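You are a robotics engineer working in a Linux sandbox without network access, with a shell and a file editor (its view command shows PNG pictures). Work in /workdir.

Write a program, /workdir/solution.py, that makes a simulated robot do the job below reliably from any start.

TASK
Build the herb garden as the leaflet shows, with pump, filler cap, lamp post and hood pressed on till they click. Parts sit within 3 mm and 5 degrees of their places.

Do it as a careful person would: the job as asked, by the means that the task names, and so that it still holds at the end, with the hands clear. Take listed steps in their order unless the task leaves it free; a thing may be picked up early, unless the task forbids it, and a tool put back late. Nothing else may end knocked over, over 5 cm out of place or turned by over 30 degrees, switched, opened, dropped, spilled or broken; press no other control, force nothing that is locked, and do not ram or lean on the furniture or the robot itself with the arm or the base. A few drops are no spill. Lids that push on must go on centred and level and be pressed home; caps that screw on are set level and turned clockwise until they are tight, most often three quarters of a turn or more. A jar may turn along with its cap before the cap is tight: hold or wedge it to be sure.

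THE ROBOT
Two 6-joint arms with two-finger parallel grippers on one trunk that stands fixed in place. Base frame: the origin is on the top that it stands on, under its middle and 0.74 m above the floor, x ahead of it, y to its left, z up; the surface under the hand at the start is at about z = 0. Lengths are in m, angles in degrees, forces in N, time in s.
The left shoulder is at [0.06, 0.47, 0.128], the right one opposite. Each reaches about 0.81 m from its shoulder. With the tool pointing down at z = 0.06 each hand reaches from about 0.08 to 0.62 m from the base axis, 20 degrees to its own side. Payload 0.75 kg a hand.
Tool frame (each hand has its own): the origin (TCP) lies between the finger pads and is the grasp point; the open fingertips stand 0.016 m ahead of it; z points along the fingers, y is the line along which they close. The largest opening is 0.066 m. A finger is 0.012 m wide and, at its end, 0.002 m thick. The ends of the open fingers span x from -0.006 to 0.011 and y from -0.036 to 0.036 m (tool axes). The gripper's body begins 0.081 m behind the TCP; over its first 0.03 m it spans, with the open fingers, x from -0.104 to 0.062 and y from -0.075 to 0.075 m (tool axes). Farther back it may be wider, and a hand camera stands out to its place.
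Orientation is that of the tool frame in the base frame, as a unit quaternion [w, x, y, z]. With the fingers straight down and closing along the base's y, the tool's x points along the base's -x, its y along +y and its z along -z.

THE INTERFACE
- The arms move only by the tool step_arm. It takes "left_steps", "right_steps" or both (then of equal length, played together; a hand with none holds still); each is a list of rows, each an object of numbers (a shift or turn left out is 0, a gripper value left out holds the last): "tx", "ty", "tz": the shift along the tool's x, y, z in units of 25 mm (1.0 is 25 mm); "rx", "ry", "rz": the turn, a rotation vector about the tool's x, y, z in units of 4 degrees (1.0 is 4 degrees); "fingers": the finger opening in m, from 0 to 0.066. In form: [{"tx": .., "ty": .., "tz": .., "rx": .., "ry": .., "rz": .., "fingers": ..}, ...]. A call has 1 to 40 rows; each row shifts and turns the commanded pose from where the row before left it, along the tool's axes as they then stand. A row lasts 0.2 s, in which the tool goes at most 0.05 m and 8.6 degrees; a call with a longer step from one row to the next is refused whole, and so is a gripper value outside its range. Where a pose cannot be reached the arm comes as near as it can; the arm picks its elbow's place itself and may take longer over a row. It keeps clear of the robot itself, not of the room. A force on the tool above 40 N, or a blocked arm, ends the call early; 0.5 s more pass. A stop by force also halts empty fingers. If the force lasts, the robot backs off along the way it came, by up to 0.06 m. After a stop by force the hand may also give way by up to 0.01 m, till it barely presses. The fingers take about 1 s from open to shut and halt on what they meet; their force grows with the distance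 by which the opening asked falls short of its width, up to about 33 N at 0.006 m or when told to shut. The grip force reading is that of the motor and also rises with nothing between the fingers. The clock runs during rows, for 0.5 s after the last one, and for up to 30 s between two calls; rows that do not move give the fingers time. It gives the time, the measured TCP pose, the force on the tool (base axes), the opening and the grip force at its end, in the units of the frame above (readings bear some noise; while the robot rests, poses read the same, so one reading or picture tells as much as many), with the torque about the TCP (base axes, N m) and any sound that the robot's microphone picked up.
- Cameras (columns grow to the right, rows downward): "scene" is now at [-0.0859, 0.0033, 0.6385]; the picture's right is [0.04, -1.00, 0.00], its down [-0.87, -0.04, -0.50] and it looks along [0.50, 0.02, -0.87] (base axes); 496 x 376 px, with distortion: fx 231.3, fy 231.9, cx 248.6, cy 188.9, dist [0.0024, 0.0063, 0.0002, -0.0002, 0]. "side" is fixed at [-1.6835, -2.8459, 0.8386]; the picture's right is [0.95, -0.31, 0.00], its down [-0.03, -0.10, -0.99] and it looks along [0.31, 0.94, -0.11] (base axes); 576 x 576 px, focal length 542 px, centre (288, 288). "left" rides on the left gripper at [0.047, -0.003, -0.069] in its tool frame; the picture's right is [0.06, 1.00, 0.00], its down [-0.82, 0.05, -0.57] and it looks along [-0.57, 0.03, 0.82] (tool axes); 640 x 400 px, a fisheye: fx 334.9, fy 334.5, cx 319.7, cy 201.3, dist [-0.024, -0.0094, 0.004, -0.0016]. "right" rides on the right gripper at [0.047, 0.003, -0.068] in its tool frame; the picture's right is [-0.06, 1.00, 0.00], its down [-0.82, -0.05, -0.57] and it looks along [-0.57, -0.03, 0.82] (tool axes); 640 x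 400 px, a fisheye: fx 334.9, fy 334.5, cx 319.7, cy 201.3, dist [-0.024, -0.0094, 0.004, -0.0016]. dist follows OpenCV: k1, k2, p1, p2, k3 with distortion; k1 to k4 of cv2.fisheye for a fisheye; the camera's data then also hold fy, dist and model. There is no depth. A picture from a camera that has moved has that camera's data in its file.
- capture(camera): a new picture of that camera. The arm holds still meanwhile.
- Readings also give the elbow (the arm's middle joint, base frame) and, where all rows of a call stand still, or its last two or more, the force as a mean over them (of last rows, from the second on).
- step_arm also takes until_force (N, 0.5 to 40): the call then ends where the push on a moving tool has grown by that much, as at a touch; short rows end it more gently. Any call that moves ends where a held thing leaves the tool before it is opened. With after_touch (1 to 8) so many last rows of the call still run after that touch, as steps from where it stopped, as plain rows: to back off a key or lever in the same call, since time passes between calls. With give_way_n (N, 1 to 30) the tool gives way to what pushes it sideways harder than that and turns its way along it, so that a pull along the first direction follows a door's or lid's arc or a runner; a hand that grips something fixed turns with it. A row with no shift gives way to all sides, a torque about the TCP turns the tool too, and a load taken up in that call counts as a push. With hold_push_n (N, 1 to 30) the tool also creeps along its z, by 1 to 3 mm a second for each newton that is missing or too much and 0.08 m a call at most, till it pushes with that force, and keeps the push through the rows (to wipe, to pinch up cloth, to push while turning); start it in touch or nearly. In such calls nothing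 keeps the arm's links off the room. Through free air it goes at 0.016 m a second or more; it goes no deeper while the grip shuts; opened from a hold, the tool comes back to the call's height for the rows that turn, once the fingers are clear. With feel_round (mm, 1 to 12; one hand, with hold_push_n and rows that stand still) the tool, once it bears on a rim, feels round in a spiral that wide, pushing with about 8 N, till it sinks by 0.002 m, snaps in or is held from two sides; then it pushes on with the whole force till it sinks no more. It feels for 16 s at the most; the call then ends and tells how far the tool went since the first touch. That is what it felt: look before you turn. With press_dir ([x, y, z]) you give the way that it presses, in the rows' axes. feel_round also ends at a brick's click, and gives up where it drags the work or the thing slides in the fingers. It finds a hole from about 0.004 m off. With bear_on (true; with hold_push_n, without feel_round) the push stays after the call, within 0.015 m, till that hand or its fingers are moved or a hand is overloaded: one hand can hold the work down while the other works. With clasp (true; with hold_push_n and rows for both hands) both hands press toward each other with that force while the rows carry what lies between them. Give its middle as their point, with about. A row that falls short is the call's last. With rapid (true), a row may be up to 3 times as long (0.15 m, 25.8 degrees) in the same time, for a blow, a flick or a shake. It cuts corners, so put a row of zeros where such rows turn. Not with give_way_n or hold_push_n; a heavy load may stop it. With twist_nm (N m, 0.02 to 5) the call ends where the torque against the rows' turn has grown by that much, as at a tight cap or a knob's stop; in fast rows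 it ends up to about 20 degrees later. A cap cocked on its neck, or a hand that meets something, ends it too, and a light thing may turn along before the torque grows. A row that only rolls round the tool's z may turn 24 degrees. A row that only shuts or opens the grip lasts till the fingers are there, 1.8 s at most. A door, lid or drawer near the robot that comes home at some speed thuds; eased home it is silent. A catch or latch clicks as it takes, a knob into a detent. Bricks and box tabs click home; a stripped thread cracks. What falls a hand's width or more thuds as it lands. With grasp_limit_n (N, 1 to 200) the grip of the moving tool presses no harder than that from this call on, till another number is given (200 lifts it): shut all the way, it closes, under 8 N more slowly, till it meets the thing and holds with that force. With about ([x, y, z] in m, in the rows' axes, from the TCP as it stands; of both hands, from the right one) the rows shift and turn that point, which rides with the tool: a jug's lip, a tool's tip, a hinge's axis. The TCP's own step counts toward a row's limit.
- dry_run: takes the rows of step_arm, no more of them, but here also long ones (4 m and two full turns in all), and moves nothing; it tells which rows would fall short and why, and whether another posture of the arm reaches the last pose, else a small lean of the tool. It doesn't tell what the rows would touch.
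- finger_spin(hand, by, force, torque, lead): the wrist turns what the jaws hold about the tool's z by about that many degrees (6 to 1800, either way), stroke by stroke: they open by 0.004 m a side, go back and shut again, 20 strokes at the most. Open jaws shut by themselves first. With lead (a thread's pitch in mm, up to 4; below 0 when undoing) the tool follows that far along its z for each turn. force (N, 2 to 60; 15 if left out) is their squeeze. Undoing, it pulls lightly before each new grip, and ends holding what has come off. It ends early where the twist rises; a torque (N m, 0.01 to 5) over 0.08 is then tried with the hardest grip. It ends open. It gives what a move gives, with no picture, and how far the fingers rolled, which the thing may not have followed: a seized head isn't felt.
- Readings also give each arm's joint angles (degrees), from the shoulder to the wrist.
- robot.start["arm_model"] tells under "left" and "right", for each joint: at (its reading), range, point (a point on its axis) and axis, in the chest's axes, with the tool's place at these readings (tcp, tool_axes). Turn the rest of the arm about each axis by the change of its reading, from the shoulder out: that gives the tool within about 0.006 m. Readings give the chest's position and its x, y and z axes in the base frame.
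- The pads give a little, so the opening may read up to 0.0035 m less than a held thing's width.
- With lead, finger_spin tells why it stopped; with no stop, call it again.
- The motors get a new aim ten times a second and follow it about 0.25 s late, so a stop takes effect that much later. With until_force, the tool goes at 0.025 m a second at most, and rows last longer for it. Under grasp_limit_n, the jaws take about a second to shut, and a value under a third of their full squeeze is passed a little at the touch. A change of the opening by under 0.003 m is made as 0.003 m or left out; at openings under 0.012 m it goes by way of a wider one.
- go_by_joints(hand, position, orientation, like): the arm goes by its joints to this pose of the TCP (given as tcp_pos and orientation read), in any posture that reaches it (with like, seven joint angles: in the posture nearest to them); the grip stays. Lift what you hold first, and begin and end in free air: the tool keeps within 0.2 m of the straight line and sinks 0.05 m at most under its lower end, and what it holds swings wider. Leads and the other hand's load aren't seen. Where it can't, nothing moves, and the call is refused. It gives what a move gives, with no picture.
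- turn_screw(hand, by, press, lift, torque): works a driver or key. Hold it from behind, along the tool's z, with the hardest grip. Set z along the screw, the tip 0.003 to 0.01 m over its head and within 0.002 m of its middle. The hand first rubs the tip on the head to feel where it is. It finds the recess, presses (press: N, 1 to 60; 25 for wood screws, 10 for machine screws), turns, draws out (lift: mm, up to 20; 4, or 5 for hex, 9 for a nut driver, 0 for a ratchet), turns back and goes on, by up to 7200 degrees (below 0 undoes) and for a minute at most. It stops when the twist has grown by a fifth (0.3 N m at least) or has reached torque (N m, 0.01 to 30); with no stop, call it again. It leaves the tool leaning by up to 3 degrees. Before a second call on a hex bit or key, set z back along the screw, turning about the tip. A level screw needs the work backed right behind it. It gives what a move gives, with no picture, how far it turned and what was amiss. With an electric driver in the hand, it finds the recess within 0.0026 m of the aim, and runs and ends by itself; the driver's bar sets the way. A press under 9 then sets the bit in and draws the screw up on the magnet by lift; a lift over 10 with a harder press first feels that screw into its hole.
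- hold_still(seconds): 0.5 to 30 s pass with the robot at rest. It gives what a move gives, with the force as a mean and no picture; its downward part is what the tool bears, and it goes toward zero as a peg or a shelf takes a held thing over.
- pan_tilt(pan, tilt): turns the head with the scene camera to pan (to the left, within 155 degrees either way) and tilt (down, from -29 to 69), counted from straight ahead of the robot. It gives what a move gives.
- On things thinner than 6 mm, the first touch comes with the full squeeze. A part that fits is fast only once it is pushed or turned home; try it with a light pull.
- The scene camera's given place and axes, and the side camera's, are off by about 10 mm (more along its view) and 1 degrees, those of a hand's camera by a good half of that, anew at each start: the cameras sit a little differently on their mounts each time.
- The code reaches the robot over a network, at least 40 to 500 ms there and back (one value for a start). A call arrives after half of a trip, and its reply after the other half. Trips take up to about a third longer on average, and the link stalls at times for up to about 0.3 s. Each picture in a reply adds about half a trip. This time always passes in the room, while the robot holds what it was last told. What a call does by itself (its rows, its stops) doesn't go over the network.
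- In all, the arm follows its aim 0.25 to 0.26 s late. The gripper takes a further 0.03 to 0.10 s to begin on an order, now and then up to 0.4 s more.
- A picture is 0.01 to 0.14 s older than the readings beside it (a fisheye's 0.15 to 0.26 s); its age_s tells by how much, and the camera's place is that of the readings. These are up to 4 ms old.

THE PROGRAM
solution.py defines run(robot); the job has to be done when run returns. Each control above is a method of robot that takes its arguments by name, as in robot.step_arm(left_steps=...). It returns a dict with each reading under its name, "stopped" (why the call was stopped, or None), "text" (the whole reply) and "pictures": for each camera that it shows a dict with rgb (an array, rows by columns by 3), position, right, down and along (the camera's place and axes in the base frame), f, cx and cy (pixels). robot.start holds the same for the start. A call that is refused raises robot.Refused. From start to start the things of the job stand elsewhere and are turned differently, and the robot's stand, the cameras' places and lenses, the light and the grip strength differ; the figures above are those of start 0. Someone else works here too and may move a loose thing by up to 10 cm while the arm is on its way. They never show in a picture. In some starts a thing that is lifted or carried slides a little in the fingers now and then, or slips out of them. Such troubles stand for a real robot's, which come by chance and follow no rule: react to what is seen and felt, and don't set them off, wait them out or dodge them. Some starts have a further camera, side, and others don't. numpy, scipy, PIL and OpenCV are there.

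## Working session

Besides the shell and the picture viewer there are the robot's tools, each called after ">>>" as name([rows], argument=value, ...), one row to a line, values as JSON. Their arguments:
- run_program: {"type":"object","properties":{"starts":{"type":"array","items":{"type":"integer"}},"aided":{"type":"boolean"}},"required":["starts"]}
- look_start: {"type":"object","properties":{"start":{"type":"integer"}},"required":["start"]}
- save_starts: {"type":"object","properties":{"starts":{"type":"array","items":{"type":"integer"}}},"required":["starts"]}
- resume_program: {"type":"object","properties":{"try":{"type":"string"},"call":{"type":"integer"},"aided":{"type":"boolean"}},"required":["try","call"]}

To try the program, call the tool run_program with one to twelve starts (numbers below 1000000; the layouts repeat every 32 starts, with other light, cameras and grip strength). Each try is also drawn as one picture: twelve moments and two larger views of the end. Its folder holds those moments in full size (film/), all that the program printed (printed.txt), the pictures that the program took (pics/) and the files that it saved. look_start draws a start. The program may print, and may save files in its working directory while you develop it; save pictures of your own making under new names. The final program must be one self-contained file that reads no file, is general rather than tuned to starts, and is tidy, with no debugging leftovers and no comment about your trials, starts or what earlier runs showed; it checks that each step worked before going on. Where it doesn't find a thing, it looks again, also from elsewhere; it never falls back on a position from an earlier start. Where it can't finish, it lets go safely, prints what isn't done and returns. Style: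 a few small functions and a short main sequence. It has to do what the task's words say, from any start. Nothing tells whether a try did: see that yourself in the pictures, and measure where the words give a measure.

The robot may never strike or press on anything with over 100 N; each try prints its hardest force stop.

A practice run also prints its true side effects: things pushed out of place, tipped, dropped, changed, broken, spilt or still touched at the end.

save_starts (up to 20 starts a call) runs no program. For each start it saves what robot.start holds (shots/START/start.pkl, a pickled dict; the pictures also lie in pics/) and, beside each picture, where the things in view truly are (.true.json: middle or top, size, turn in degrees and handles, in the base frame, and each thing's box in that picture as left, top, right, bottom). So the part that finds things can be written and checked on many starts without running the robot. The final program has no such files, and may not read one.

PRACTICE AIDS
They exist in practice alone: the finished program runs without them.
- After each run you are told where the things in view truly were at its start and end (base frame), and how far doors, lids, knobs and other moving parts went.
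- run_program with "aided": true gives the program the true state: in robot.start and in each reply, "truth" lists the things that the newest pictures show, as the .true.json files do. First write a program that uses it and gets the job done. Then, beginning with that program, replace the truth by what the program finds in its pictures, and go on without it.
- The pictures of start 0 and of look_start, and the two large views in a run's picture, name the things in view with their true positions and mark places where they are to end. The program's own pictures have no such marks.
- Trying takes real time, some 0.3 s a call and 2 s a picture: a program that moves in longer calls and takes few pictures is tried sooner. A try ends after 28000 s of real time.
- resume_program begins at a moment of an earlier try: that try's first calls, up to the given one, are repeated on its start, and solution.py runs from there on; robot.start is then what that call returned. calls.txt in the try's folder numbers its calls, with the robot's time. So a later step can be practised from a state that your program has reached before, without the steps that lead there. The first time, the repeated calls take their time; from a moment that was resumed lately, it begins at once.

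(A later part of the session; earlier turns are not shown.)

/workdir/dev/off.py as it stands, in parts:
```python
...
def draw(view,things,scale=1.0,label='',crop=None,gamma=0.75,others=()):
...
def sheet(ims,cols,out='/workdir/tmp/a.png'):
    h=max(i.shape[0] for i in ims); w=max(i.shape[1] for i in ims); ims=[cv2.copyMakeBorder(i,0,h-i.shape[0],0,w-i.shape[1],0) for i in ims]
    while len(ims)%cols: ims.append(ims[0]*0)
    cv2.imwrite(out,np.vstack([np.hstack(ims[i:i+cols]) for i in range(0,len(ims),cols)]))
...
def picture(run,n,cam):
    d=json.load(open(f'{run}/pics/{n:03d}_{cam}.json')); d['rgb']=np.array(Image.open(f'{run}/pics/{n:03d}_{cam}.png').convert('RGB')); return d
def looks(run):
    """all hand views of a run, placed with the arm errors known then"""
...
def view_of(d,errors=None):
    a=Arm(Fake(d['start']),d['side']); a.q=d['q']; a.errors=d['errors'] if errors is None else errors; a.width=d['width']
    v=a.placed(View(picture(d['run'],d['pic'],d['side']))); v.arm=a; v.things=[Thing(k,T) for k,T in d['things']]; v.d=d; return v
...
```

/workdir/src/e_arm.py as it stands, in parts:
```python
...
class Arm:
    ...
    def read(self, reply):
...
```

```bash
cd /workdir; cat src/h_job.py src/i_work.py
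```

```text
# ---------------------------------------------------------------- the bench

# Where the left hand stands to look round, seen from the tank: place, bearing, lean and roll.
LOOKOUTS = [((0.025, 0.15, 0.185), -55, 0, -30), ((0.075, 0.02, 0.135), -60, 15, -110), ((0.025, 0, 0.135), -60, 10, 60),
            ((-0.095, 0.02, 0.185), -75, 0, 75), ((-0.055, 0.1, 0.245), -70, -10, 40), ((0, 0.27, 0.17), -85, 5, 0),
            ((0.02, 0.32, 0.2), -160, 0, 0), ((0.08, 0.43, 0.2), -103, 12, 0), ((0.26, 0.46, 0.2), -130, 0, 0),
            ((0.22, 0.33, 0.17), -122, 10, 0), ((0.14, 0.32, 0.22), -5, -12, 0), ((0.22, 0.38, 0.2), 35, -5, 0),
            ((0.26, 0.26, 0.19), 95, -5, 0), ((0.06, 0.26, 0.22), 80, -8, 0), ((-0.06, 0.19, 0.2), 85, 5, 0),
            ((-0.02, 0.40, 0.23), -10, -8, 0)]
KIT = ['pump', 'float', 'deck', 'cap', 'post', 'hood'] + 4 * ['pot', 'plug', 'dome']
LOW, HIGH = np.array([0.0, -0.56, 0]), np.array([0.7, 0.58, 0.11])


class Bench:
    """The arms and all that is known to stand round them."""

    def __init__(self, robot):
        self.robot = robot
        self.arms = [Arm(robot, 'left'), Arm(robot, 'right')]
        self.things = surroundings()
        self.built = []

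    def without(self, *things):
        return [thing for thing in self.things if thing not in things]

    def add(self, kind, T):
        self.things.append(Thing(kind, T))
        return self.things[-1]

    def the(self, kind):
        return next(thing for thing in self.things if thing.kind == kind)

    def loose(self, kind=None):
        return [thing for thing in self.without(*self.built) if thing.kind in ([kind] if kind else KIT)]

    def missing(self):
        kinds = list(KIT)
        for thing in self.things:
            if thing.kind in kinds:
                kinds.remove(thing.kind)
        return kinds

    # -- getting about

    def move(self, arm, q):
        if q is None:
            raise Trouble('out of reach')
        arm.follow(route(arm, q, self.without(arm.load)))
        if arm.stopped:
            raise Trouble('the %s arm was stopped on its way' % arm.side)

    def park(self, arm):
        q = arm.joints_for(shift(0.27, 0.44 * arm.outward, 0.28) @ DOWN)
        if np.abs(q - arm.q).max() > 8:
            self.move(arm, q)

    def call_on(self, arm):
        for other in self.arms:
            if other is not arm:
                self.park(other)

    # -- looking

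    def look_from_above(self):
        """Finds the large things, roughly, with the head's camera."""
        for pan, tilt in ((0, 60), (12, 55), (-12, 65)):
            self.robot.pan_tilt(pan=pan, tilt=tilt)
            view = View(self.robot.capture(camera='scene')['pictures']['scene'])
            places = np.arange(0.15, 0.48, 0.012), np.arange(-0.2, 0.2, 0.012)
            found = search('tank', level_poses(*places, BOARD_TOP, range(-32, 33, 4)), [view])[0]
            found = fit(SHAPES['tank'], found.pose, [view], doubt(15, 1.2), (4, 3, 2, 2))
            if found.share > 0.5:
                break
        else:
            raise Trouble('the tank is not to be seen')
        tank = self.add('tank', levelled(found.pose, BOARD_TOP))
        self.built.append(tank)
        view.pose = tank.pose @ inverse(found.pose) @ view.pose
        x, y, yaw = *tank.pose[:2, 3], heading(tank.pose[:3, 0])
        boards = level_poses(x + np.arange(0.02, 0.16, 0.01), y + np.arange(-0.1, 0.1, 0.01), 0, yaw + np.arange(-6, 7, 2))
        self.add('board', search('board', boards, [view], [tank])[0].pose)
        leaflets = level_poses(np.arange(0.45, 0.62, 0.012), np.arange(-0.25, 0.25, 0.012), 0, range(-12, 13, 4))
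        self.add('leaflet', search('leaflet', leaflets, [view], [tank])[0].pose)

    def look_round(self, arm, look):
        """Pictures of the arm's side of the bench from all round."""
        self.call_on(arm)
        side, views = arm.outward, []
        for (x, y, z), bearing, lean, roll in LOOKOUTS:
            place = pose(apply(self.the('tank').pose, (x, side * y, z)))
            q = arm.joints_for(place @ turn(Z, side * bearing) @ turn(Y, -lean) @ turn(Z, side * roll) @ DOWN)
            if strain(q) < np.inf and room_at(arm, q, self.things, OPEN) > 0.01:
                self.move(arm, q)
                views.append(look())
        arm.white = white_of(views)
        for view in views:
            view.pose, view.tints = arm.tool_at(view.q) @ arm.mount(), tints_of(view, arm.white)
        return views

    def survey(self):
        """Finds the tank, learns the arms' geometry on it, and finds the parts."""
        unseen = Thing('unseen', np.eye(4), Shape(500).box(0, 740, -600, 600, 0, 110, drawn=''))
        self.things.append(unseen)
        for arm in self.arms:
            self.park(arm)
        self.look_from_above()
        views = []
        for arm in self.arms[::-1]:
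            views += self.look_round(arm, lambda: arm.calibrate_on(self.the('tank')))
            if sum(target is not None for _, target, _, _ in arm.sightings) < 4:
                raise Trouble('the %s hand does not see the tank' % arm.side)
        self.things.remove(unseen)
        for thing in self.things:
            if thing.kind == 'fixed':
                thing.pose = shift(*np.mean([arm.errors[6:8] for arm in self.arms], 0))
        board = self.the('board')
        found = fit_part('board', board.pose, views, self.built, (10, 10, 1), (0.05, 0.05, 1), (12, 8, 5, 3))
        board.pose = levelled(found.pose, 0)
        self.take_stock(views, LOW, HIGH)

    def take_stock(self, views, low, high):
        """Brings what is known of the loose parts within a box of space up to date with these views."""
        for part in self.loose():
            near = best_views(views, part.middle, 5, self.things)
            if len(near) > 1 and (part.middle > low)[:2].all() and (part.middle < high)[:2].all():
                found = fit_part(part.kind, part.pose, near, self.without(part), 3, 5)
                part.pose = found.pose
                if found.share < 0.42:
                    self.things.remove(part)
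        if 'deck' in self.missing():
            self.things += deck_in(views, self.things, low, high)
        self.things += parts_in(views, self.things, self.missing(), np.maximum(low, LOW), np.minimum(high, HIGH))
        for part in self.loose('float'):
            if part.pose[2, 2] > 0.98 and not any(thing.kind == 'stand' for thing in self.things):
                self.add('stand', part.pose)

    def look_about(self, spot):
        """Looks at a spot from several sides and takes stock there."""
        spot, views = np.r_[spot[:2], min(spot[2], 0.1)], []
        arm = min(self.arms, key=lambda arm: np.linalg.norm(arm.shoulder - spot))
        self.call_on(arm)
        arm.fingers(OPEN)
        for _ in range(6):
            q = viewpoint(arm, spot, 0.25, self.things, arm.q, views)
            if q is not None:
                self.move(arm, q)
                views.append(arm.look())
                views[-1].tints = tints_of(views[-1], arm.white)
        self.take_stock(views, spot - 0.14, spot + 0.14)

    def look_everywhere(self):
        self.take_stock([view for arm in self.arms for view in self.look_round(arm, arm.look)], LOW, HIGH)


# ---------------------------------------------------------------- handling

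# A seat: the part's place on its base (mm), how far it goes in (mm), the force that makes it click,
# and the heights (mm) from which it may be let go where the fingers cannot follow it all the way.
Seat = namedtuple('Seat', 'kind base place depth force drops')
SEATS = ([Seat('pump', 'tank', (16, 0, 6), 4, 30, (0,)), Seat('float', 'tank', (-43, 0, 6), 23, 0, (0,)),
          Seat('deck', 'tank', (0, 0, 67), 28, 0, (0,)), Seat('cap', 'deck', (0, 0, 23), 11, 30, (0,))]
         + [Seat('pot', 'deck', (0, y, -28), 40, 0, (1, 4, 8)) for y in HOLES]
         + [Seat('plug', 'deck', (0, y, -24), 47, 0, (3, 8, 14)) for y in HOLES]
         + [Seat('dome', 'deck', (0, y, 12), 20, 0, (0,)) for y in HOLES[::-1]]
         + [Seat('post', 'tank', (76, 0, 50), 25, 30, (0,)), Seat('hood', 'post', (0, 0, 240), 10, 30, (0,))])


def seat_poses(bench, seat):
    place = bench.the(seat.base).pose @ pose(np.array(seat.place) / 1000)
    return [place @ turn(Z, degrees) for degrees in HANDLING[seat.kind].alike]


def off_seat(bench, seat, part):
    """How far a part is from its seat: sideways and upward in metres, and turned in degrees."""
    poses = seat_poses(bench, seat)
    offset = part.middle - apply(poses[0], part.centre)
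    twist = 0 if len(poses) > 2 else min(angle(T[:3, 0], part.pose[:3, 0]) for T in poses)
    return np.hypot(*offset[:2]), offset[2], max(twist, angle(poses[0][:3, 2], part.pose[:3, 2]))


def part_in(bench, seat):
    """The part that sits in this seat, or None."""
    for part in bench.loose(seat.kind):
        aside, up, turned = off_seat(bench, seat, part)
        if aside < (0.0024 if part.kind == 'dome' else 0.004) and abs(up) < 0.004 and turned < 5:
            return part
    return None


def see_part(bench, arm, part):
    """Looks at a part from close by and corrects its pose; tells whether it is where it was thought to be."""
    view, others = arm.look(), bench.without(part)
    found = fit_part(part.kind, part.pose, [view], others, (3, 3, 1.5), (2, 2, 4), (12, 8, 5, 3, 2))
    note('see', part.kind, found.share, found.count, (Thing(part.kind, found.pose).middle - part.middle) * 1000)
    if found.share > 0.42 and found.count > 25:
        part.pose = found.pose
    return part.pose is found.pose


def see_load(arm, view):
    """Corrects how the part sits in the fingers."""
    part = arm.load
    covariance = carried(doubt([2.5, 0.7, 2.5], [2, 6, 2]), inverse(arm.held))
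    found = fit(part.shape, part.pose, [view], covariance, (12, 8, 5, 3, 2))
    if found.share < 0.55:
        wide = carried(doubt([5, 0.7, 5], [3, 15, 3]), inverse(arm.held))
        found = max(found, fit_from_afar(part.shape, part.pose, view, wide, 2000), key=merit)
    note('load', part.kind, found.share, found.count, mm(inverse(arm.tool) @ found.pose @ inverse(arm.held)))
    if found.share > 0.4:
        part.pose, arm.held = found.pose, inverse(arm.tool) @ found.pose
    return found.share > 0.4


def see_base(bench, base, view):
    """Corrects the pose of all that is built so far from the part that the next one goes on."""
    found = fit_part(base.kind, base.pose, [view], bench.without(base), (2, 2, 0.5), (0.1, 0.1, 0.5), (12, 8, 5, 3, 2))
    note('base', base.kind, found.share, found.count, mm(inverse(base.pose) @ found.pose))
    if found.share > 0.5 and found.count > 40:
        change = found.pose @ inverse(base.pose)
        for thing in bench.built:
            thing.pose = change @ thing.pose


def lower(arm, T, stride=0.015):
    """Goes straight down to a pose in short legs; tells whether nothing was in the way."""
    heights = np.linspace(arm.short_of(T), 0, 2 + int(abs(arm.short_of(T)) / stride))[1:]
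    for height in heights:
        arm.glide(shift(z=height) @ T, free=False)
        note('lower', height * 1000, miss(arm, T), arm.force, arm.stopped)
        if arm.stopped or arm.short_of(T) - height > 0.0055:
            return False
    return True


def rise(arm, height):
    """Goes straight up, as far as it can."""
    for part in (1, 0.7, 0.4):
        path = arm.line(arm.tool, shift(z=part * height) @ arm.tool)
        if path:
            return arm.follow(path, 0.012)
    return None


def take(bench, plan, part):
    arm, grip = plan.arm, plan.grip
    bench.call_on(arm)
    arm.fingers(opening_for(grip))
    bench.move(arm, arm.joints_for(shift(z=HOVER) @ part.pose @ grip.pose))
    before = part.middle
    if not see_part(bench, arm, part):
        bench.look_about(part.middle)
        raise Trouble('the %s was not where it had been' % part.kind)
    T = part.pose @ grip.pose
    near = shift(z=0.022) @ T
    arm.glide(near)
    arm.settle(near, height=0.004)
    if not lower(arm, T, 0.012):
        rise(arm, HOVER)
        bench.look_about(before)
        raise Trouble('the fingers met something at the %s' % part.kind)
    arm.settle(T, tries=3)
    arm.fingers(0, HANDLING[part.kind].force)
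    note('gripped', arm.width * 1000, grip.width * 1000, miss(arm, T))
    if not -0.005 < arm.width - grip.width < 0.003:
        arm.fingers(opening_for(grip))
        rise(arm, HOVER)
        bench.look_about(before)
        raise Trouble('the %s was not gripped well' % part.kind)
    arm.load, arm.held = part, inverse(arm.tool) @ part.pose
    arm.held[1, 3] -= (arm.held @ grip.pose)[1, 3]
    rise(arm, HOVER)
    if arm.stopped or arm.width < grip.width - 0.005:
        raise Trouble('the %s slipped' % part.kind)


def aim_for(bench, arm, goals, grip, height):
    """The tool's pose that brings the part, as it now sits in the fingers, to the handiest of the goals."""
    as_held = grip._replace(pose=inverse(arm.held))
    nearest = sorted(goals, key=lambda T: -np.trace(T[:3, :3].T @ arm.load.pose[:3, :3]))
    for some in (nearest[:1], nearest):
        index = cheapest_reach(arm, some, as_held, bench.without(arm.load), height, 30)[1]
        if index is not None:
            return some[index] @ as_held.pose
    return nearest[0] @ as_held.pose


def let_go(arm, grip):
    arm.fingers(opening_for(grip))
    arm.load = None
    rise(arm, HOVER)


def press_home(arm, T, force):
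    """Presses harder and harder till there is a click; tells whether there was."""
    clicks = arm.clicks
    for push in np.linspace(force / 5, force, 5):
        arm.press(T, push)
        note('press', push, miss(arm, T), arm.force, arm.stopped, arm.clicks - clicks)
        if arm.clicks > clicks or arm.stopped:
            break
    arm.press(T, 0)
    return arm.clicks > clicks


def put_in(bench, plan, seat, drop):
    """Brings the held part over its seat, lines it up by sight and lowers it in."""
    arm, part, depth, base = plan.arm, plan.arm.load, seat.depth / 1000, bench.the(seat.base)
    bench.move(arm, arm.joints_for(shift(z=depth + 0.02 - drop) @ plan.goal @ inverse(arm.held)))
    clicks = arm.clicks
    for _ in range(3):
        for height in (0.02, 0.005):
            view = arm.look()
            see_load(arm, view)
            see_base(bench, base, view)
            T = aim_for(bench, arm, [shift(z=drop) @ goal for goal in seat_poses(bench, seat)], plan.grip, depth - drop + 0.005)
            arm.glide(shift(z=depth - drop + 0.005) @ T)
            arm.settle(shift(z=depth - drop + 0.005) @ T, 0.0007, 0.002, 2 if height > 0.01 else 5)
            note('above', miss(arm, T))
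        if lower(arm, shift(z=max(0, depth - drop - 0.008)) @ T, 0.007) and lower(arm, T) or seat.force and arm.short_of(T) < depth - 0.002:
            break
        rise(arm, depth + 0.02 - arm.short_of(T))
    else:
        raise Trouble('the %s does not go in' % part.kind)
    if seat.force and arm.clicks == clicks and part.kind != 'hood':
        press_home(arm, T, seat.force)
    part.clicked = arm.clicks > clicks
    let_go(arm, plan.grip)
    part.pose = shift(z=-drop) @ T @ arm.held
    if not see_part(bench, arm, part):
        bench.look_about(part.middle)


def push_home(bench, seat, part):
    """Presses on top of a part that sits in its seat, with the fingertips."""
    top = apply(part.pose, part.shape.skin[:, 2].max() * Z)
    poses = [pose(top) @ turn(Z, bearing) @ turn(Y, lean) @ DOWN @ pose(-TIP)
             for lean in both_ways(0, 15, 30, 40, 50) for bearing in ROUND[::2]]
    reaches = [(*cheapest_reach(arm, poses, Grip(np.eye(4), 0, 0), bench.without(part), HOVER, 12), arm) for arm in bench.arms]
    _, index, arm = min(reaches, key=lambda reach: reach[0])
    if index is None:
        raise Trouble('the %s cannot be reached' % part.kind)
    bench.call_on(arm)
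    bench.move(arm, arm.joints_for(shift(z=HOVER) @ poses[index]))
    see_part(bench, arm, part)
    T = pose(apply(part.pose, part.shape.skin[:, 2].max() * Z) - top) @ poses[index]
    arm.fingers(0)
    arm.glide(shift(z=0.01) @ T)
    arm.settle(shift(z=0.01) @ T)
    clicks = arm.clicks
    lower(arm, T)
    press_home(arm, T, seat.force + 4)
    part.clicked = arm.clicks > clicks
    rise(arm, HOVER)
    arm.fingers(OPEN)
    see_part(bench, arm, part)


def set_down(bench, plan):
    """Sets the held part down at the plan's goal."""
    arm, part = plan.arm, plan.arm.load
    bench.move(arm, arm.joints_for(shift(z=0.025) @ plan.goal @ inverse(arm.held)))
    see_load(arm, arm.look())
    T = plan.goal @ inverse(arm.held)
    lower(arm, T, 0.012)
    arm.settle(shift(z=-0.001) @ T, 0.003, 0.002, 2)
    let_go(arm, plan.grip)
    if not see_part(bench, arm, part):
        bench.look_about(part.middle)


def work_on(bench, seat):
    """Does the next thing that brings a part nearer to this seat."""
    goals = seat_poses(bench, seat)
    parts = sorted(bench.loose(seat.kind), key=lambda part: np.linalg.norm(part.middle - goals[0][:3, 3]) - part.pose[2, 2])
    if not parts:
        return bench.look_everywhere()
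    parts = [part for part in parts if np.linalg.norm(part.pose[:3, 3] - goals[0][:3, 3]) < 0.035] or parts
    for part in parts:
        ways = ways_to_take(bench.arms, part, bench.without(part))
        for drop in np.array(seat.drops) / 1000:
            plan = plan_move(ways, [shift(z=drop) @ T for T in goals], bench.without(part), seat.depth / 1000 + 0.02 - drop)
            if plan:
                note('=====', seat, 'drop', drop, 'from', part.middle * 1000, plan.arm.side, plan.cost, 'leans', angle((part.pose@plan.grip.pose)[:3,2],-Z), angle((plan.goal@plan.grip.pose)[:3,2],-Z))
                take(bench, plan, part)
                return put_in(bench, plan, seat, drop)
    neighbours = [(gap(other.shape, other.pose, parts), other) for other in bench.loose() if other not in parts]
    for part in parts + [other for room, other in sorted(neighbours, key=lambda item: item[0]) if room < AMPLE]:
        plan = plan_rest(bench.arms, part, bench.without(part))
        if plan:
            note('===== rest', 'rest', part.kind, 'from', part.middle * 1000, plan.arm.side, plan.cost, 'tilt', angle(plan.goal[:3,2],Z), plan.goal[:3,3]*1000, 'leans', angle((part.pose@plan.grip.pose)[:3,2],-Z), angle((plan.goal@plan.grip.pose)[:3,2],-Z))
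            take(bench, plan, part)
            return set_down(bench, plan)
    raise Trouble('the %s cannot be reached' % seat.kind)
```

```bash
cd /workdir; cat dev/head.py dev/aid.py dev/x4.py dev/r.py dev/build.sh dev/lg dev/show.py dev/off.py; ls runs/013_start21 runs/013_start21/pics | head -60
```

```text
import pickle, time, os, traceback
np.set_printoptions(precision=2, suppress=True, linewidth=220)
def mm(T): return step_of(T)*[1000,1000,1000,57.3,57.3,57.3]
class Logged:
    def __init__(s, robot):
        s._r=robot; s.start=robot.start; s.Refused=robot.Refused; s.n=0; s.last=robot.start; s.truth=robot.start.get('truth')
    def __getattr__(s, name):
        f=getattr(s._r,name)
        def call(**kw):
            r=f(**kw); s.n+=1
            if r.get('truth'): s.truth=r['truth']
            if name!='capture':
                s.last=r; extra=r['text'].split('head pan, tilt:')[-1].split('\n',1)[1:]
                extra=[l for l in (extra[0].split('\n') if extra else []) if not l.startswith(('hardest press','stops so far'))]
                if extra: log('   >>',name,{k:v for k,v in kw.items() if 'steps' not in k},' | '.join(extra))
            return r
        return call
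ROBOT=None
def log(*a):
    with open('log.txt','a') as f: print('%4d %6.1f'%(ROBOT.n,ROBOT.last['t']),*a,file=f)
_look=Arm.capture
def _logged_look(self):
    v=_look(self); v.n=ROBOT.n
    with open('views.pkl','ab') as f: pickle.dump(dict(n=ROBOT.n,side=self.side,q=self.q,errors=self.errors,width=self.width,truth=ROBOT.truth,load=self.load and self.load.kind,held=self.held,things=[(t.kind,t.pose) for t in BENCH.things if t.kind in SHAPES] if BENCH else []),f)
    return v
Arm.capture=_logged_look
BENCH=None
class _P(pickle.Pickler):
    def persistent_id(s,o):
        if o is ROBOT: return 'robot'
        if isinstance(o,type) and o.__name__ in globals() and globals()[o.__name__] is o and o.__module__==Arm.__module__: return ('c',o.__name__)
        if isinstance(o,Shape):
            for k,v in SHAPES.items():
                if v is o: return ('s',k)
class _U(pickle.Unpickler):
    def persistent_load(s,p): return ROBOT if p=='robot' else globals()[p[1]] if p[0]=='c' else SHAPES[p[1]]
def checkpoint(name,*extra):
    with open('ck_%s.pkl'%name,'wb') as f: _P(f).dump((ROBOT.n,BENCH,extra))
    log('CHECKPOINT',name)
def restore(path):
    global BENCH
    ROBOT.n,BENCH,extra=_U(open(path,'rb')).load(); return (BENCH,)+extra
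def truth_of(name): return [t for t in ROBOT.truth if t['name']==name]
def note(*a): log(*[round(float(x),2) if isinstance(x,(float,np.floating)) else (x[:60] if isinstance(x,str) else x) for x in a])
KINDS={'level float':'float','pot deck':'deck','net pot':'pot','seed plug':'plug','seedling dome':'dome','water pump':'pump','filler cap':'cap','lamp post':'post','lamp hood':'hood'}
HALF={'float':44,'deck':17,'pot':25.5,'plug':29,'dome':20,'pump':23,'cap':7,'post':125,'hood':11}
def true_pose(t):
    k=KINDS[t['name']]
    T=pose(t['centre'])@turn(Z,t['yaw'])@turn(X,t['tilt'])
    if k in('pump','deck'): T=T@turn(Z,90)
    return k,T@shift(z=-HALF[k]/1000)
def aided_bench(robot):
    global ROBOT,BENCH
    ROBOT=Logged(robot); BENCH=b=Bench(ROBOT)
    f=truth_of('level float')[0]['centre']
    b.tank=b.add('tank',shift(f[0]-0.1553,f[1]-0.300,BOARD_TOP))
    b.board=b.add('board',b.tank.pose@shift(0.0902,-0.0053,-BOARD_TOP)); b.add('leaflet',shift(0.52,b.tank.pose[1,3],0))
    for t in ROBOT.truth: b.add(*true_pose(t))
    b.add('post',shift(0.2195,b.tank.pose[1,3]-0.275,0.028)@turn(Y,90))
    return b
def say_truth(part,label=''):
    c=[(np.linalg.norm(np.array(t['centre'])-part.middle),t) for t in ROBOT.truth if KINDS.get(t['name'])==part.kind]
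    if c:
        t=min(c,key=lambda x:x[0])[1]; log('   truth',label,part.kind,'rel tank',(np.array(t['centre'])-BENCH.tank.pose[:3,3])*1000,'foot',(t['foot_top_z'][0]-BOARD_TOP)*1000,'yaw',t['yaw'],'tilt',t['tilt'],'belief-truth',(apply(part.pose,[0,0,HALF[part.kind]/1000])-t['centre'])*1000)
def miss(arm,T): return (apply(arm.tool,TIP)-apply(T,TIP))*1000
import resource
def stage(b,seats):
    for i,seat in seats:
        for attempt in range(4):
            part=part_in(b,seat)
            try: push_home(b,seat,part) if part else work_on(b,seat)
            except Trouble as e:
                log('TROUBLE',e)
                if any(a.load for a in b.arms): return
            part=part_in(b,seat)
            for p in b.loose(seat.kind):
                o=off_seat(b,seat,p)
                if o[0]<0.03: note('off seat',o[0]*1000,o[1]*1000,o[2]); say_truth(p)
            if part and (part.clicked or not seat.force): b.built.append(part); break
        else: return
        checkpoint('s%d'%i)
def run(robot):
    global ROBOT,BENCH
    ROBOT=Logged(robot); b,=restore('/workdir/runs/012_start21/ck_cal.pkl')
    for a in b.arms: a.read(robot.start)
    for t in b.things: t.clicked=False
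    try: stage(b,list(enumerate(SEATS))[16:])
    except Exception: log(traceback.format_exc())
#!/bin/bash
cd /workdir; cat src/[a-z]_*.py "$@" > solution.py; python -m py_compile solution.py && wc -l solution.py
#!/bin/bash
# lg run [grep -v pattern]
cat /workdir/runs/$1*/log.txt | grep -v "${2:-XXXX}" | sed 's/Seat(kind=//; s/, depth.*drops=([0-9, ]*))//; s/  */ /g; s/ None//' | cut -c1-${3:-170}
# usage: show.py run cols scale crop n1 n2 ...   (overlay of the load / nearest part as believed before the look)
exec(open('/workdir/dev/off.py').read())
L=looks(sys.argv[1]); ims=[]; crop=int(sys.argv[4])
for n in sys.argv[5:]:
    d=L[int(n)]; v=view_of(d); ts=[t for t in v.things if t.kind not in('leaflet','board')]
    ts.sort(key=lambda t:np.linalg.norm(t.middle-apply(v.arm.tool,TIP)))
    ims.append(draw(v,ts[:1] if crop else ts,float(sys.argv[3]),n,crop=crop or None,gamma=0.5,others=ts))
sheet(ims,int(sys.argv[2]))
import pickle,glob,sys,time,copy,json
for _f in sorted(glob.glob('/workdir/src/[a-z]_*.py')): exec(compile(open(_f).read(),_f,'exec'))
np.set_printoptions(precision=2,suppress=True,linewidth=220)
class Fake:
    def __init__(s,n): s.start=pickle.load(open(f'/workdir/shots/{n%32}/start.pkl','rb'))
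def mm(T): return step_of(T)*[1000,1000,1000,57.3,57.3,57.3]
def draw(view,things,scale=1.0,label='',crop=None,gamma=0.75,others=()):
    im=(np.clip(view.image/255,0,1)**gamma*255).astype(np.uint8)[:,:,::-1]; im=cv2.resize(im,None,fx=scale,fy=scale,interpolation=cv2.INTER_CUBIC); U=np.zeros((0,2))
    for t in things:
        P=apply(t.pose,edges_in_sight(t.shape,t.pose,view,[o for o in others if o is not t])[0]); u=(view.project(P)+.5)*scale-.5
        if not len(U): U=u
        for x in u: im[max(0,int(round(x[1]))):int(round(x[1]))+1+(scale>1.4),max(0,int(round(x[0]))):int(round(x[0]))+1+(scale>1.4)]=(255,0,255)
    if crop:
        c=U.mean(0).astype(int) if len(U) else np.array([0,0]); im=cv2.copyMakeBorder(im,crop,crop,crop,crop,0)[c[1]+crop//2:c[1]+crop//2+crop,c[0]+crop//2:c[0]+crop//2+crop]
    im=im[::-1,::-1].copy() if view.fisheye else im.copy()
    cv2.putText(im,label,(5,18),0,0.55,(0,255,255),2); return im
def sheet(ims,cols,out='/workdir/tmp/a.png'):
    h=max(i.shape[0] for i in ims); w=max(i.shape[1] for i in ims); ims=[cv2.copyMakeBorder(i,0,h-i.shape[0],0,w-i.shape[1],0) for i in ims]
    while len(ims)%cols: ims.append(ims[0]*0)
    cv2.imwrite(out,np.vstack([np.hstack(ims[i:i+cols]) for i in range(0,len(ims),cols)]))
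from PIL import Image
def picture(run,n,cam):
    d=json.load(open(f'{run}/pics/{n:03d}_{cam}.json')); d['rgb']=np.array(Image.open(f'{run}/pics/{n:03d}_{cam}.png').convert('RGB')); return d
def looks(run):
    """all hand views of a run, placed with the arm errors known then"""
    run=glob.glob(f'/workdir/runs/{run}*')[0]; s=int(run.split('start')[1]); out={}
    with open(run+'/views.pkl','rb') as f:
        while True:
            try: d=pickle.load(f)
            except EOFError: break
            d['run']=run; d['start']=s; out[d['n']]=d
    for side in ('left','right'):
        files=[int(f.split('/')[-1].split('_')[0]) for f in glob.glob(f'{run}/pics/*_{side}.png')]; files=sorted(k for k in files if k); mine=[d for d in out.values() if d['side']==side]
        for d,k in zip(mine[::-1],files[::-1]): d['pic']=k
    return out
def view_of(d,errors=None):
    a=Arm(Fake(d['start']),d['side']); a.q=d['q']; a.errors=d['errors'] if errors is None else errors; a.width=d['width']
    v=a.placed(View(picture(d['run'],d['pic'],d['side']))); v.arm=a; v.things=[Thing(k,T) for k,T in d['things']]; v.d=d; return v
def load_ck(path):
    class U(pickle.Unpickler):
        def persistent_load(s,p): return None if p=='robot' else globals()[p[1]] if p[0]=='c' else SHAPES[p[1]]
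    return U(open(glob.glob('/workdir/runs/'+path)[0],'rb')).load()[1]
def note(*a): pass
runs/013_start21:
calls.txt
ck_s16.pkl
film
film.png
log.txt
pics
printed.txt
solution.py
views.pkl

runs/013_start21/pics:
090_left.json
090_left.png
095_right.json
095_right.png
103_right.json
103_right.png
107_right.json
107_right.png
123_right.json
123_right.png
127_right.json
127_right.png
135_right.json
135_right.png
138_right.json
138_right.png
146_right.json
146_right.png
149_right.json
149_right.png
151_right.json
151_right.png
153_right.json
153_right.png
156_right.json
156_right.png
170_right.json
170_right.png
172_right.json
172_right.png
185_right.json
185_right.png
187_right.json
187_right.png
200_right.json
200_right.png
```

```bash
cd /workdir; dev/lg 013 | head -90; python dev/show.py 013 3 1 0 $(python - <<'E'
exec(open('/workdir/dev/off.py').read())
print(*sorted(looks('013'))[:9])
E
)
```

```text
 69 143.5 ===== 'post', base='tank', place=(76, 0, 50) drop 0.0 from [ 332.02 -281.72 29.48] right 2.59 leans 19.94 70.0
 73 154.4 see post 1.0 93 [-2.7 0.26 -2.08]
 75 157.9 lower 11.2 [ 0.7 -0.17 11.39] [0.8 0. 1.3]
 76 159.4 lower 0.0 [ 0.23 -0.76 -0.33] [0.6 2.1 1.7]
 77 160.6 gripped 23.0 24.0 [ 0.21 -0.24 -0.44]
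 80 169.7 load post 0.92 87 [-1.72 -0.08 -0.67 -0.22 1.15 0.17]
 80 169.7 base tank 0.9 127 [-0.12 0.78 0.11 0. 0.03 -0.2 ]
 82 172.8 above [-0.03 -0.27 30.18]
 83 172.8 load post 0.85 87 [-0.1 0.01 0.08 0.07 -0.18 -0.02]
 83 172.8 base tank 0.94 124 [ 0.38 -0.26 -0.03 -0. -0.01 -0.02]
 86 176.4 above [ 0.35 -0.1 29.46]
 87 178.0 lower 6.23 [ 0.71 -0.52 8.68] [-1.2 0.7 1.1]
 88 179.6 lower 0.0 [-0.15 -0.2 2.05] [-0.1 0.7 1. ]
 89 181.1 lower 9.53 [-0.2 -0.84 11.73] [-0.9 1.6 1. ]
 90 182.9 lower 0.0 [-0.16 -0.34 3.06] [-2.5 0.3 2.9]
 91 184.1 press 6.0 [-0.19 -0.62 3.01] [ 1.4 -2.4 6.8] 0
 92 185.2 press 12.0 [-0.12 -0.82 2.44] [ 0.2 -2.1 11.9] 0
 93 186.4 >> step_arm {} heard: snap
 93 186.4 press 18.0 [-0.5 -0.75 1.58] [ 1.7 2.7 19.6] 1
 97 190.8 see post 0.93 105 [ 0.97 -0.18 0.04]
 97 190.8 off seat 0.99 0.04 0.49
 97 190.8 CHECKPOINT s16
 97 190.8 ===== 'hood', base='post', place=(0, 0, 240) drop 0.0 from [ 323.6 -437.7 29.79] right 2.45 leans 25.3 25.04
 100 201.2 see hood 0.81 269 [0.03 0.07 0.17]
 102 204.8 lower 10.96 [-0.08 -0.63 10.91] [-1.1 0. 1.7]
 103 206.6 lower 0.0 [-0.41 0.78 -0.58] [0.2 0.1 1.3]
 104 207.9 gripped 49.4 50.0 [-0.51 1.02 -0.9 ]
 107 216.8 load hood 0.8 221 [-2.93 -1.08 2.27 -2.41 -0.03 1.22]
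 107 216.8 base post 0.72 40 [ 0.01 0.89 -0.06 -0.01 -0. -0.1 ]
 109 220.0 above [ 0.17 0.17 14.72]
 110 220.0 load hood 0.75 224 [-1.96 -0.34 0.91 -1.05 0.06 0.49]
 110 220.0 base post 0.69 29 [-0.11 1.51 -0.01 -0.01 -0. -0.01]
 111 221.7 above [-0.39 0.44 14.13]
 112 223.3 lower 6.06 [ 0.83 -0.42 6.22] [1.9 4.8 2.4]
 113 224.9 lower 0.0 [ 0.23 -0.1 4.41] [2.6 6. 3.2]
 114 226.4 lower 0.0 [2.61 0.77 4.42] [0.9 0.1 6.2]
 115 227.6 >> step_arm {'grasp_limit_n': 200} heard: thud
 117 229.9 see hood 0.19 279 [ 1.53 -0.41 -0.41]
 124 241.3 off seat 0.0 -0.0 0.0
 126 250.9 see hood 0.14 197 [-0.04 1.57 0.13]
 130 258.2 lower 0.0 [ 0.86 -0.03 0.12] [3.8 5.1 3.1]
 131 259.4 press 6.8 [ 2.14 -1.31 -8.27] [-0.4 -1.1 4.2] 0
 132 260.5 press 13.6 [ 2.08 -1.54 -8.34] [ 3.8 4.4 20.8] 0
 133 261.7 press 20.4 [ 2.08 -1.55 -8.44] [ 3.2 4.5 29.3] 0
 134 262.9 press 27.2 [ 2.1 -1.61 -8.27] [ 4.8 4.4 35.4] 0
 135 263.8 >> step_arm {} stopped in row 3 (right hand): the force on the tool passed its limit at 40 N (the readings are from after the stop); the commanded pose is now 
 135 263.8 press 34.0 [ 1.36 -2.38 -7.99] [-3.2 -3.4 -1.2] stopped in row 3 (right hand): the force on the tool passed 0
 139 269.4 see hood 0.21 198 [ 1.27 0.65 -0.92]
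 139 269.4 off seat 0.0 -0.0 0.0
 141 271.2 see hood 0.21 202 [ 1.72 1.87 -0.72]
 144 277.1 lower 0.0 [ 0.76 -0.06 0.25] [4.2 5.4 4. ]
 145 278.3 press 6.8 [ 2.39 0.18 -8.05] [0.9 1.6 8.5] 0
 146 279.5 press 13.6 [ 2.75 0.01 -8.28] [ 3. 4.7 21.1] 0
 147 280.6 press 20.4 [ 2.49 -0.16 -8.24] [ 5.1 6.1 28.6] 0
 148 281.8 press 27.2 [ 2.53 -0.16 -8.33] [ 5.4 7.7 36.4] 0
 149 282.8 >> step_arm {} stopped in row 3 (right hand): the force on the tool passed its limit at 41 N (the readings are from after the stop); the commanded pose is now 
 149 282.8 press 34.0 [ 4.18 -1.4 -7.6 ] [-1.4 -1.6 -1.3] stopped in row 3 (right hand): the force on the tool passed 0
 153 288.3 see hood 0.17 201 [ 1.19 4.51 -2.11]
 153 288.3 off seat 0.0 -0.0 0.0
 155 290.1 see hood 0.18 193 [ 1.61 -1.29 -1.36]
 158 296.1 lower 0.0 [ 1.09 -0.1 -0.03] [3.5 5.3 3.3]
 159 297.3 press 6.8 [ 2.26 -0.85 -8.24] [ 1.4 2.2 10. ] 0
 160 298.4 press 13.6 [ 2.02 -1.09 -8.26] [ 2.8 2.8 22.3] 0
 161 299.6 press 20.4 [ 2.02 -1.35 -8.34] [ 4.7 4.2 27.8] 0
 162 300.8 press 27.2 [ 2.48 -1.12 -8.6 ] [ 5. 3.8 36. ] 0
 163 301.8 >> step_arm {} stopped in row 3 (right hand): the force on the tool passed its limit at 40 N (the readings are from after the stop); the commanded pose is now 
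 163 301.8 press 34.0 [ 1.92 -1.73 -7.51] [-3. -1.8 -0.8] stopped in row 3 (right hand): the force on the tool passed 0
 167 307.5 see hood 0.16 196 [ 1.52 2.38 -1.39]
 167 307.5 off seat 0.0 -0.0 0.0
```

View /workdir/tmp/a.png

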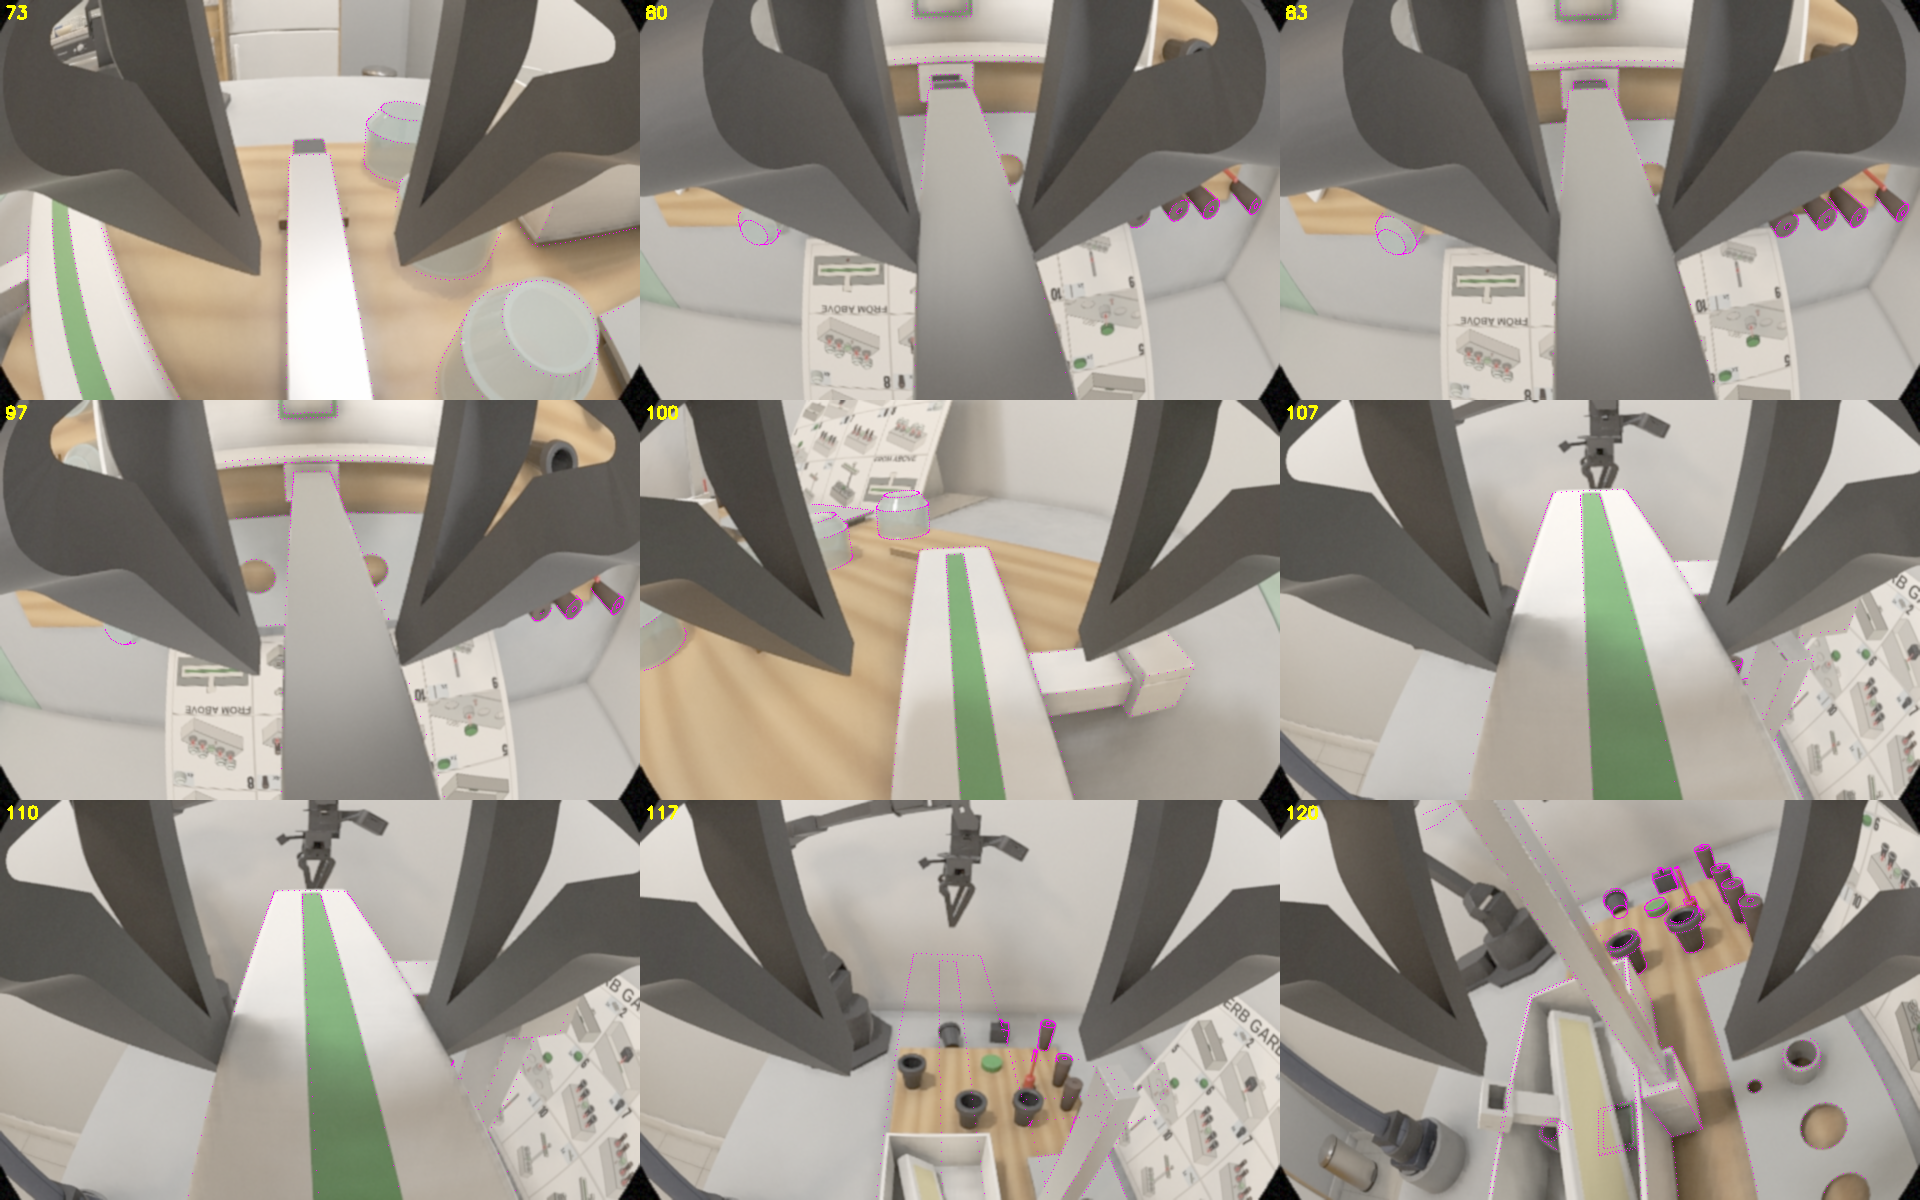

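View /workdir/start0/pics/000_scene.png

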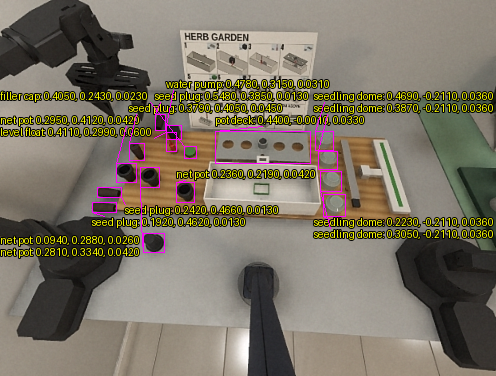

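```bash
cd /workdir; python - <<'E'
exec(open('/workdir/dev/off.py').read())
L=looks('013'); print(sorted(L))
ims=[]
for n in sorted(L)[8:14]:
    v=view_of(L[n]); ims.append(draw(v,[],1.0,str(n)))
sheet(ims,3)
for t in L[120]['truth']:
    if 'lamp' in t['name']: print(t)
for n in sorted(L)[8:]:
    print(n,[ (t['name'],t['centre'],t['yaw'],t['tilt'],t['size'],t['foot_top_z']) for t in L[n]['truth'] if 'lamp' in t['name']])
E
```

```text
[73, 80, 83, 97, 100, 107, 110, 117, 120, 122, 124, 126, 139, 141, 153, 155, 167]
120 []
122 []
124 []
126 []
139 []
141 []
153 []
155 []
167 []
```

View /workdir/tmp/a.png

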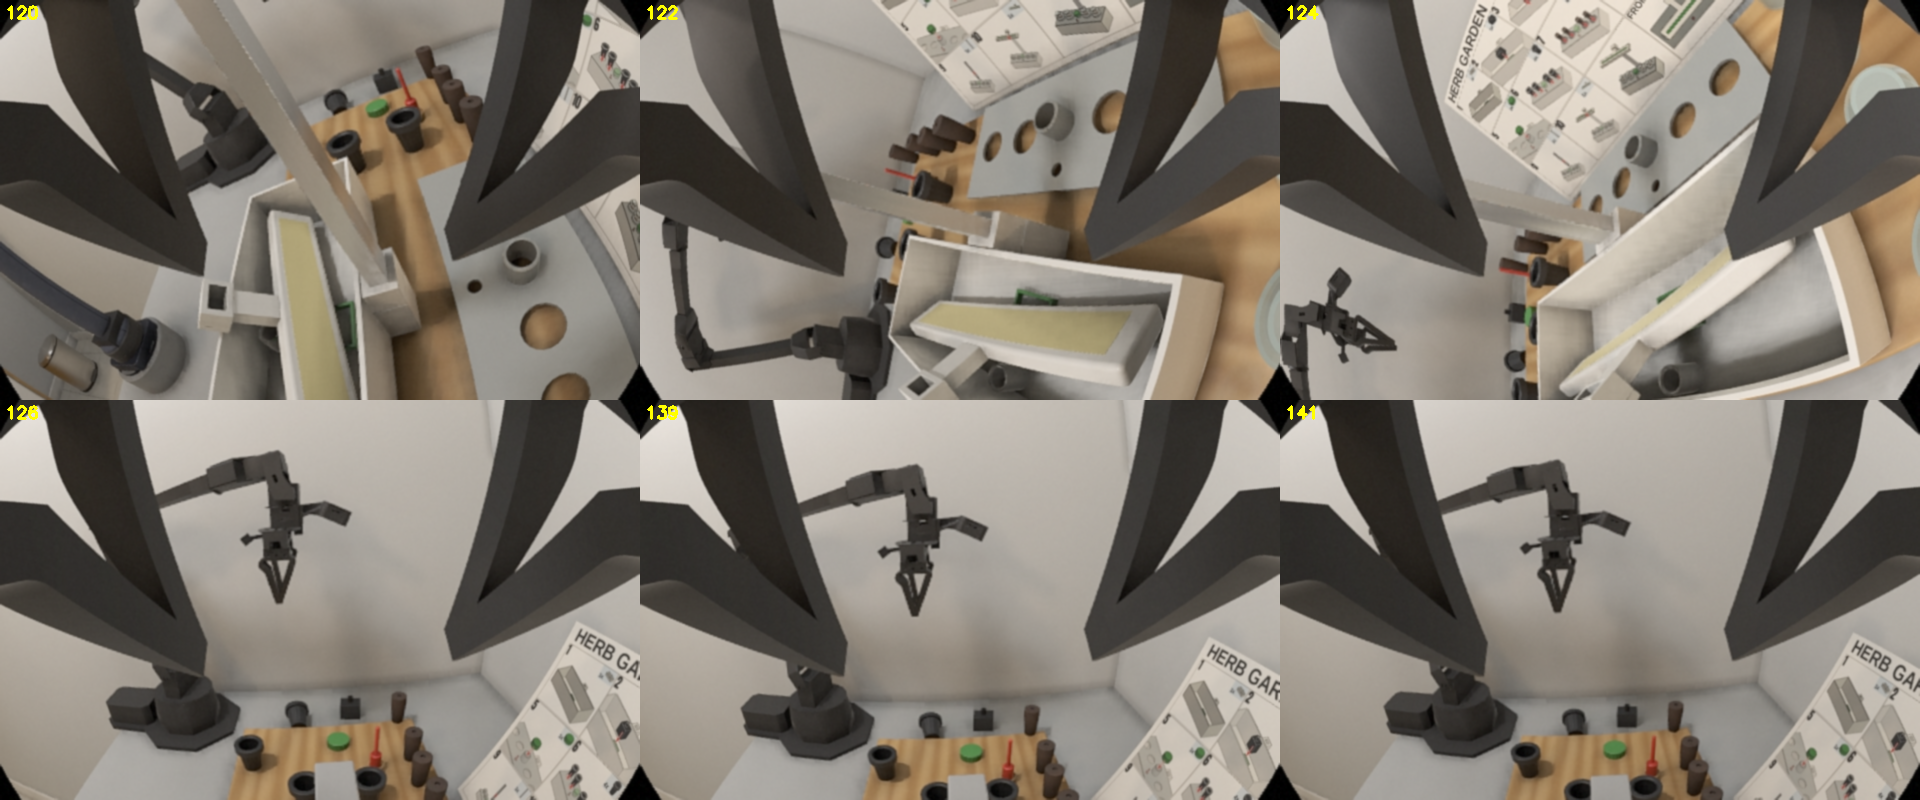

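```bash
cd /workdir; python - <<'E'
exec(open('/workdir/dev/off.py').read())
L=looks('013')
def crop(n,x0,x1,y0,y1,s):
    im=picture(L[n]['run'],L[n]['pic'],L[n]['side'])['rgb'][::-1,::-1,::-1]
    return cv2.resize((255*(im[y0:y1,x0:x1]/255)**0.8).astype(np.uint8),None,fx=s,fy=s,interpolation=cv2.INTER_CUBIC)
sheet([crop(120,180,320,250,360,6),crop(122,230,370,300,400,6),crop(100,380,520,220,330,6),crop(117,420,560,230,340,6)],2)
E
```

```text
(no output)
```

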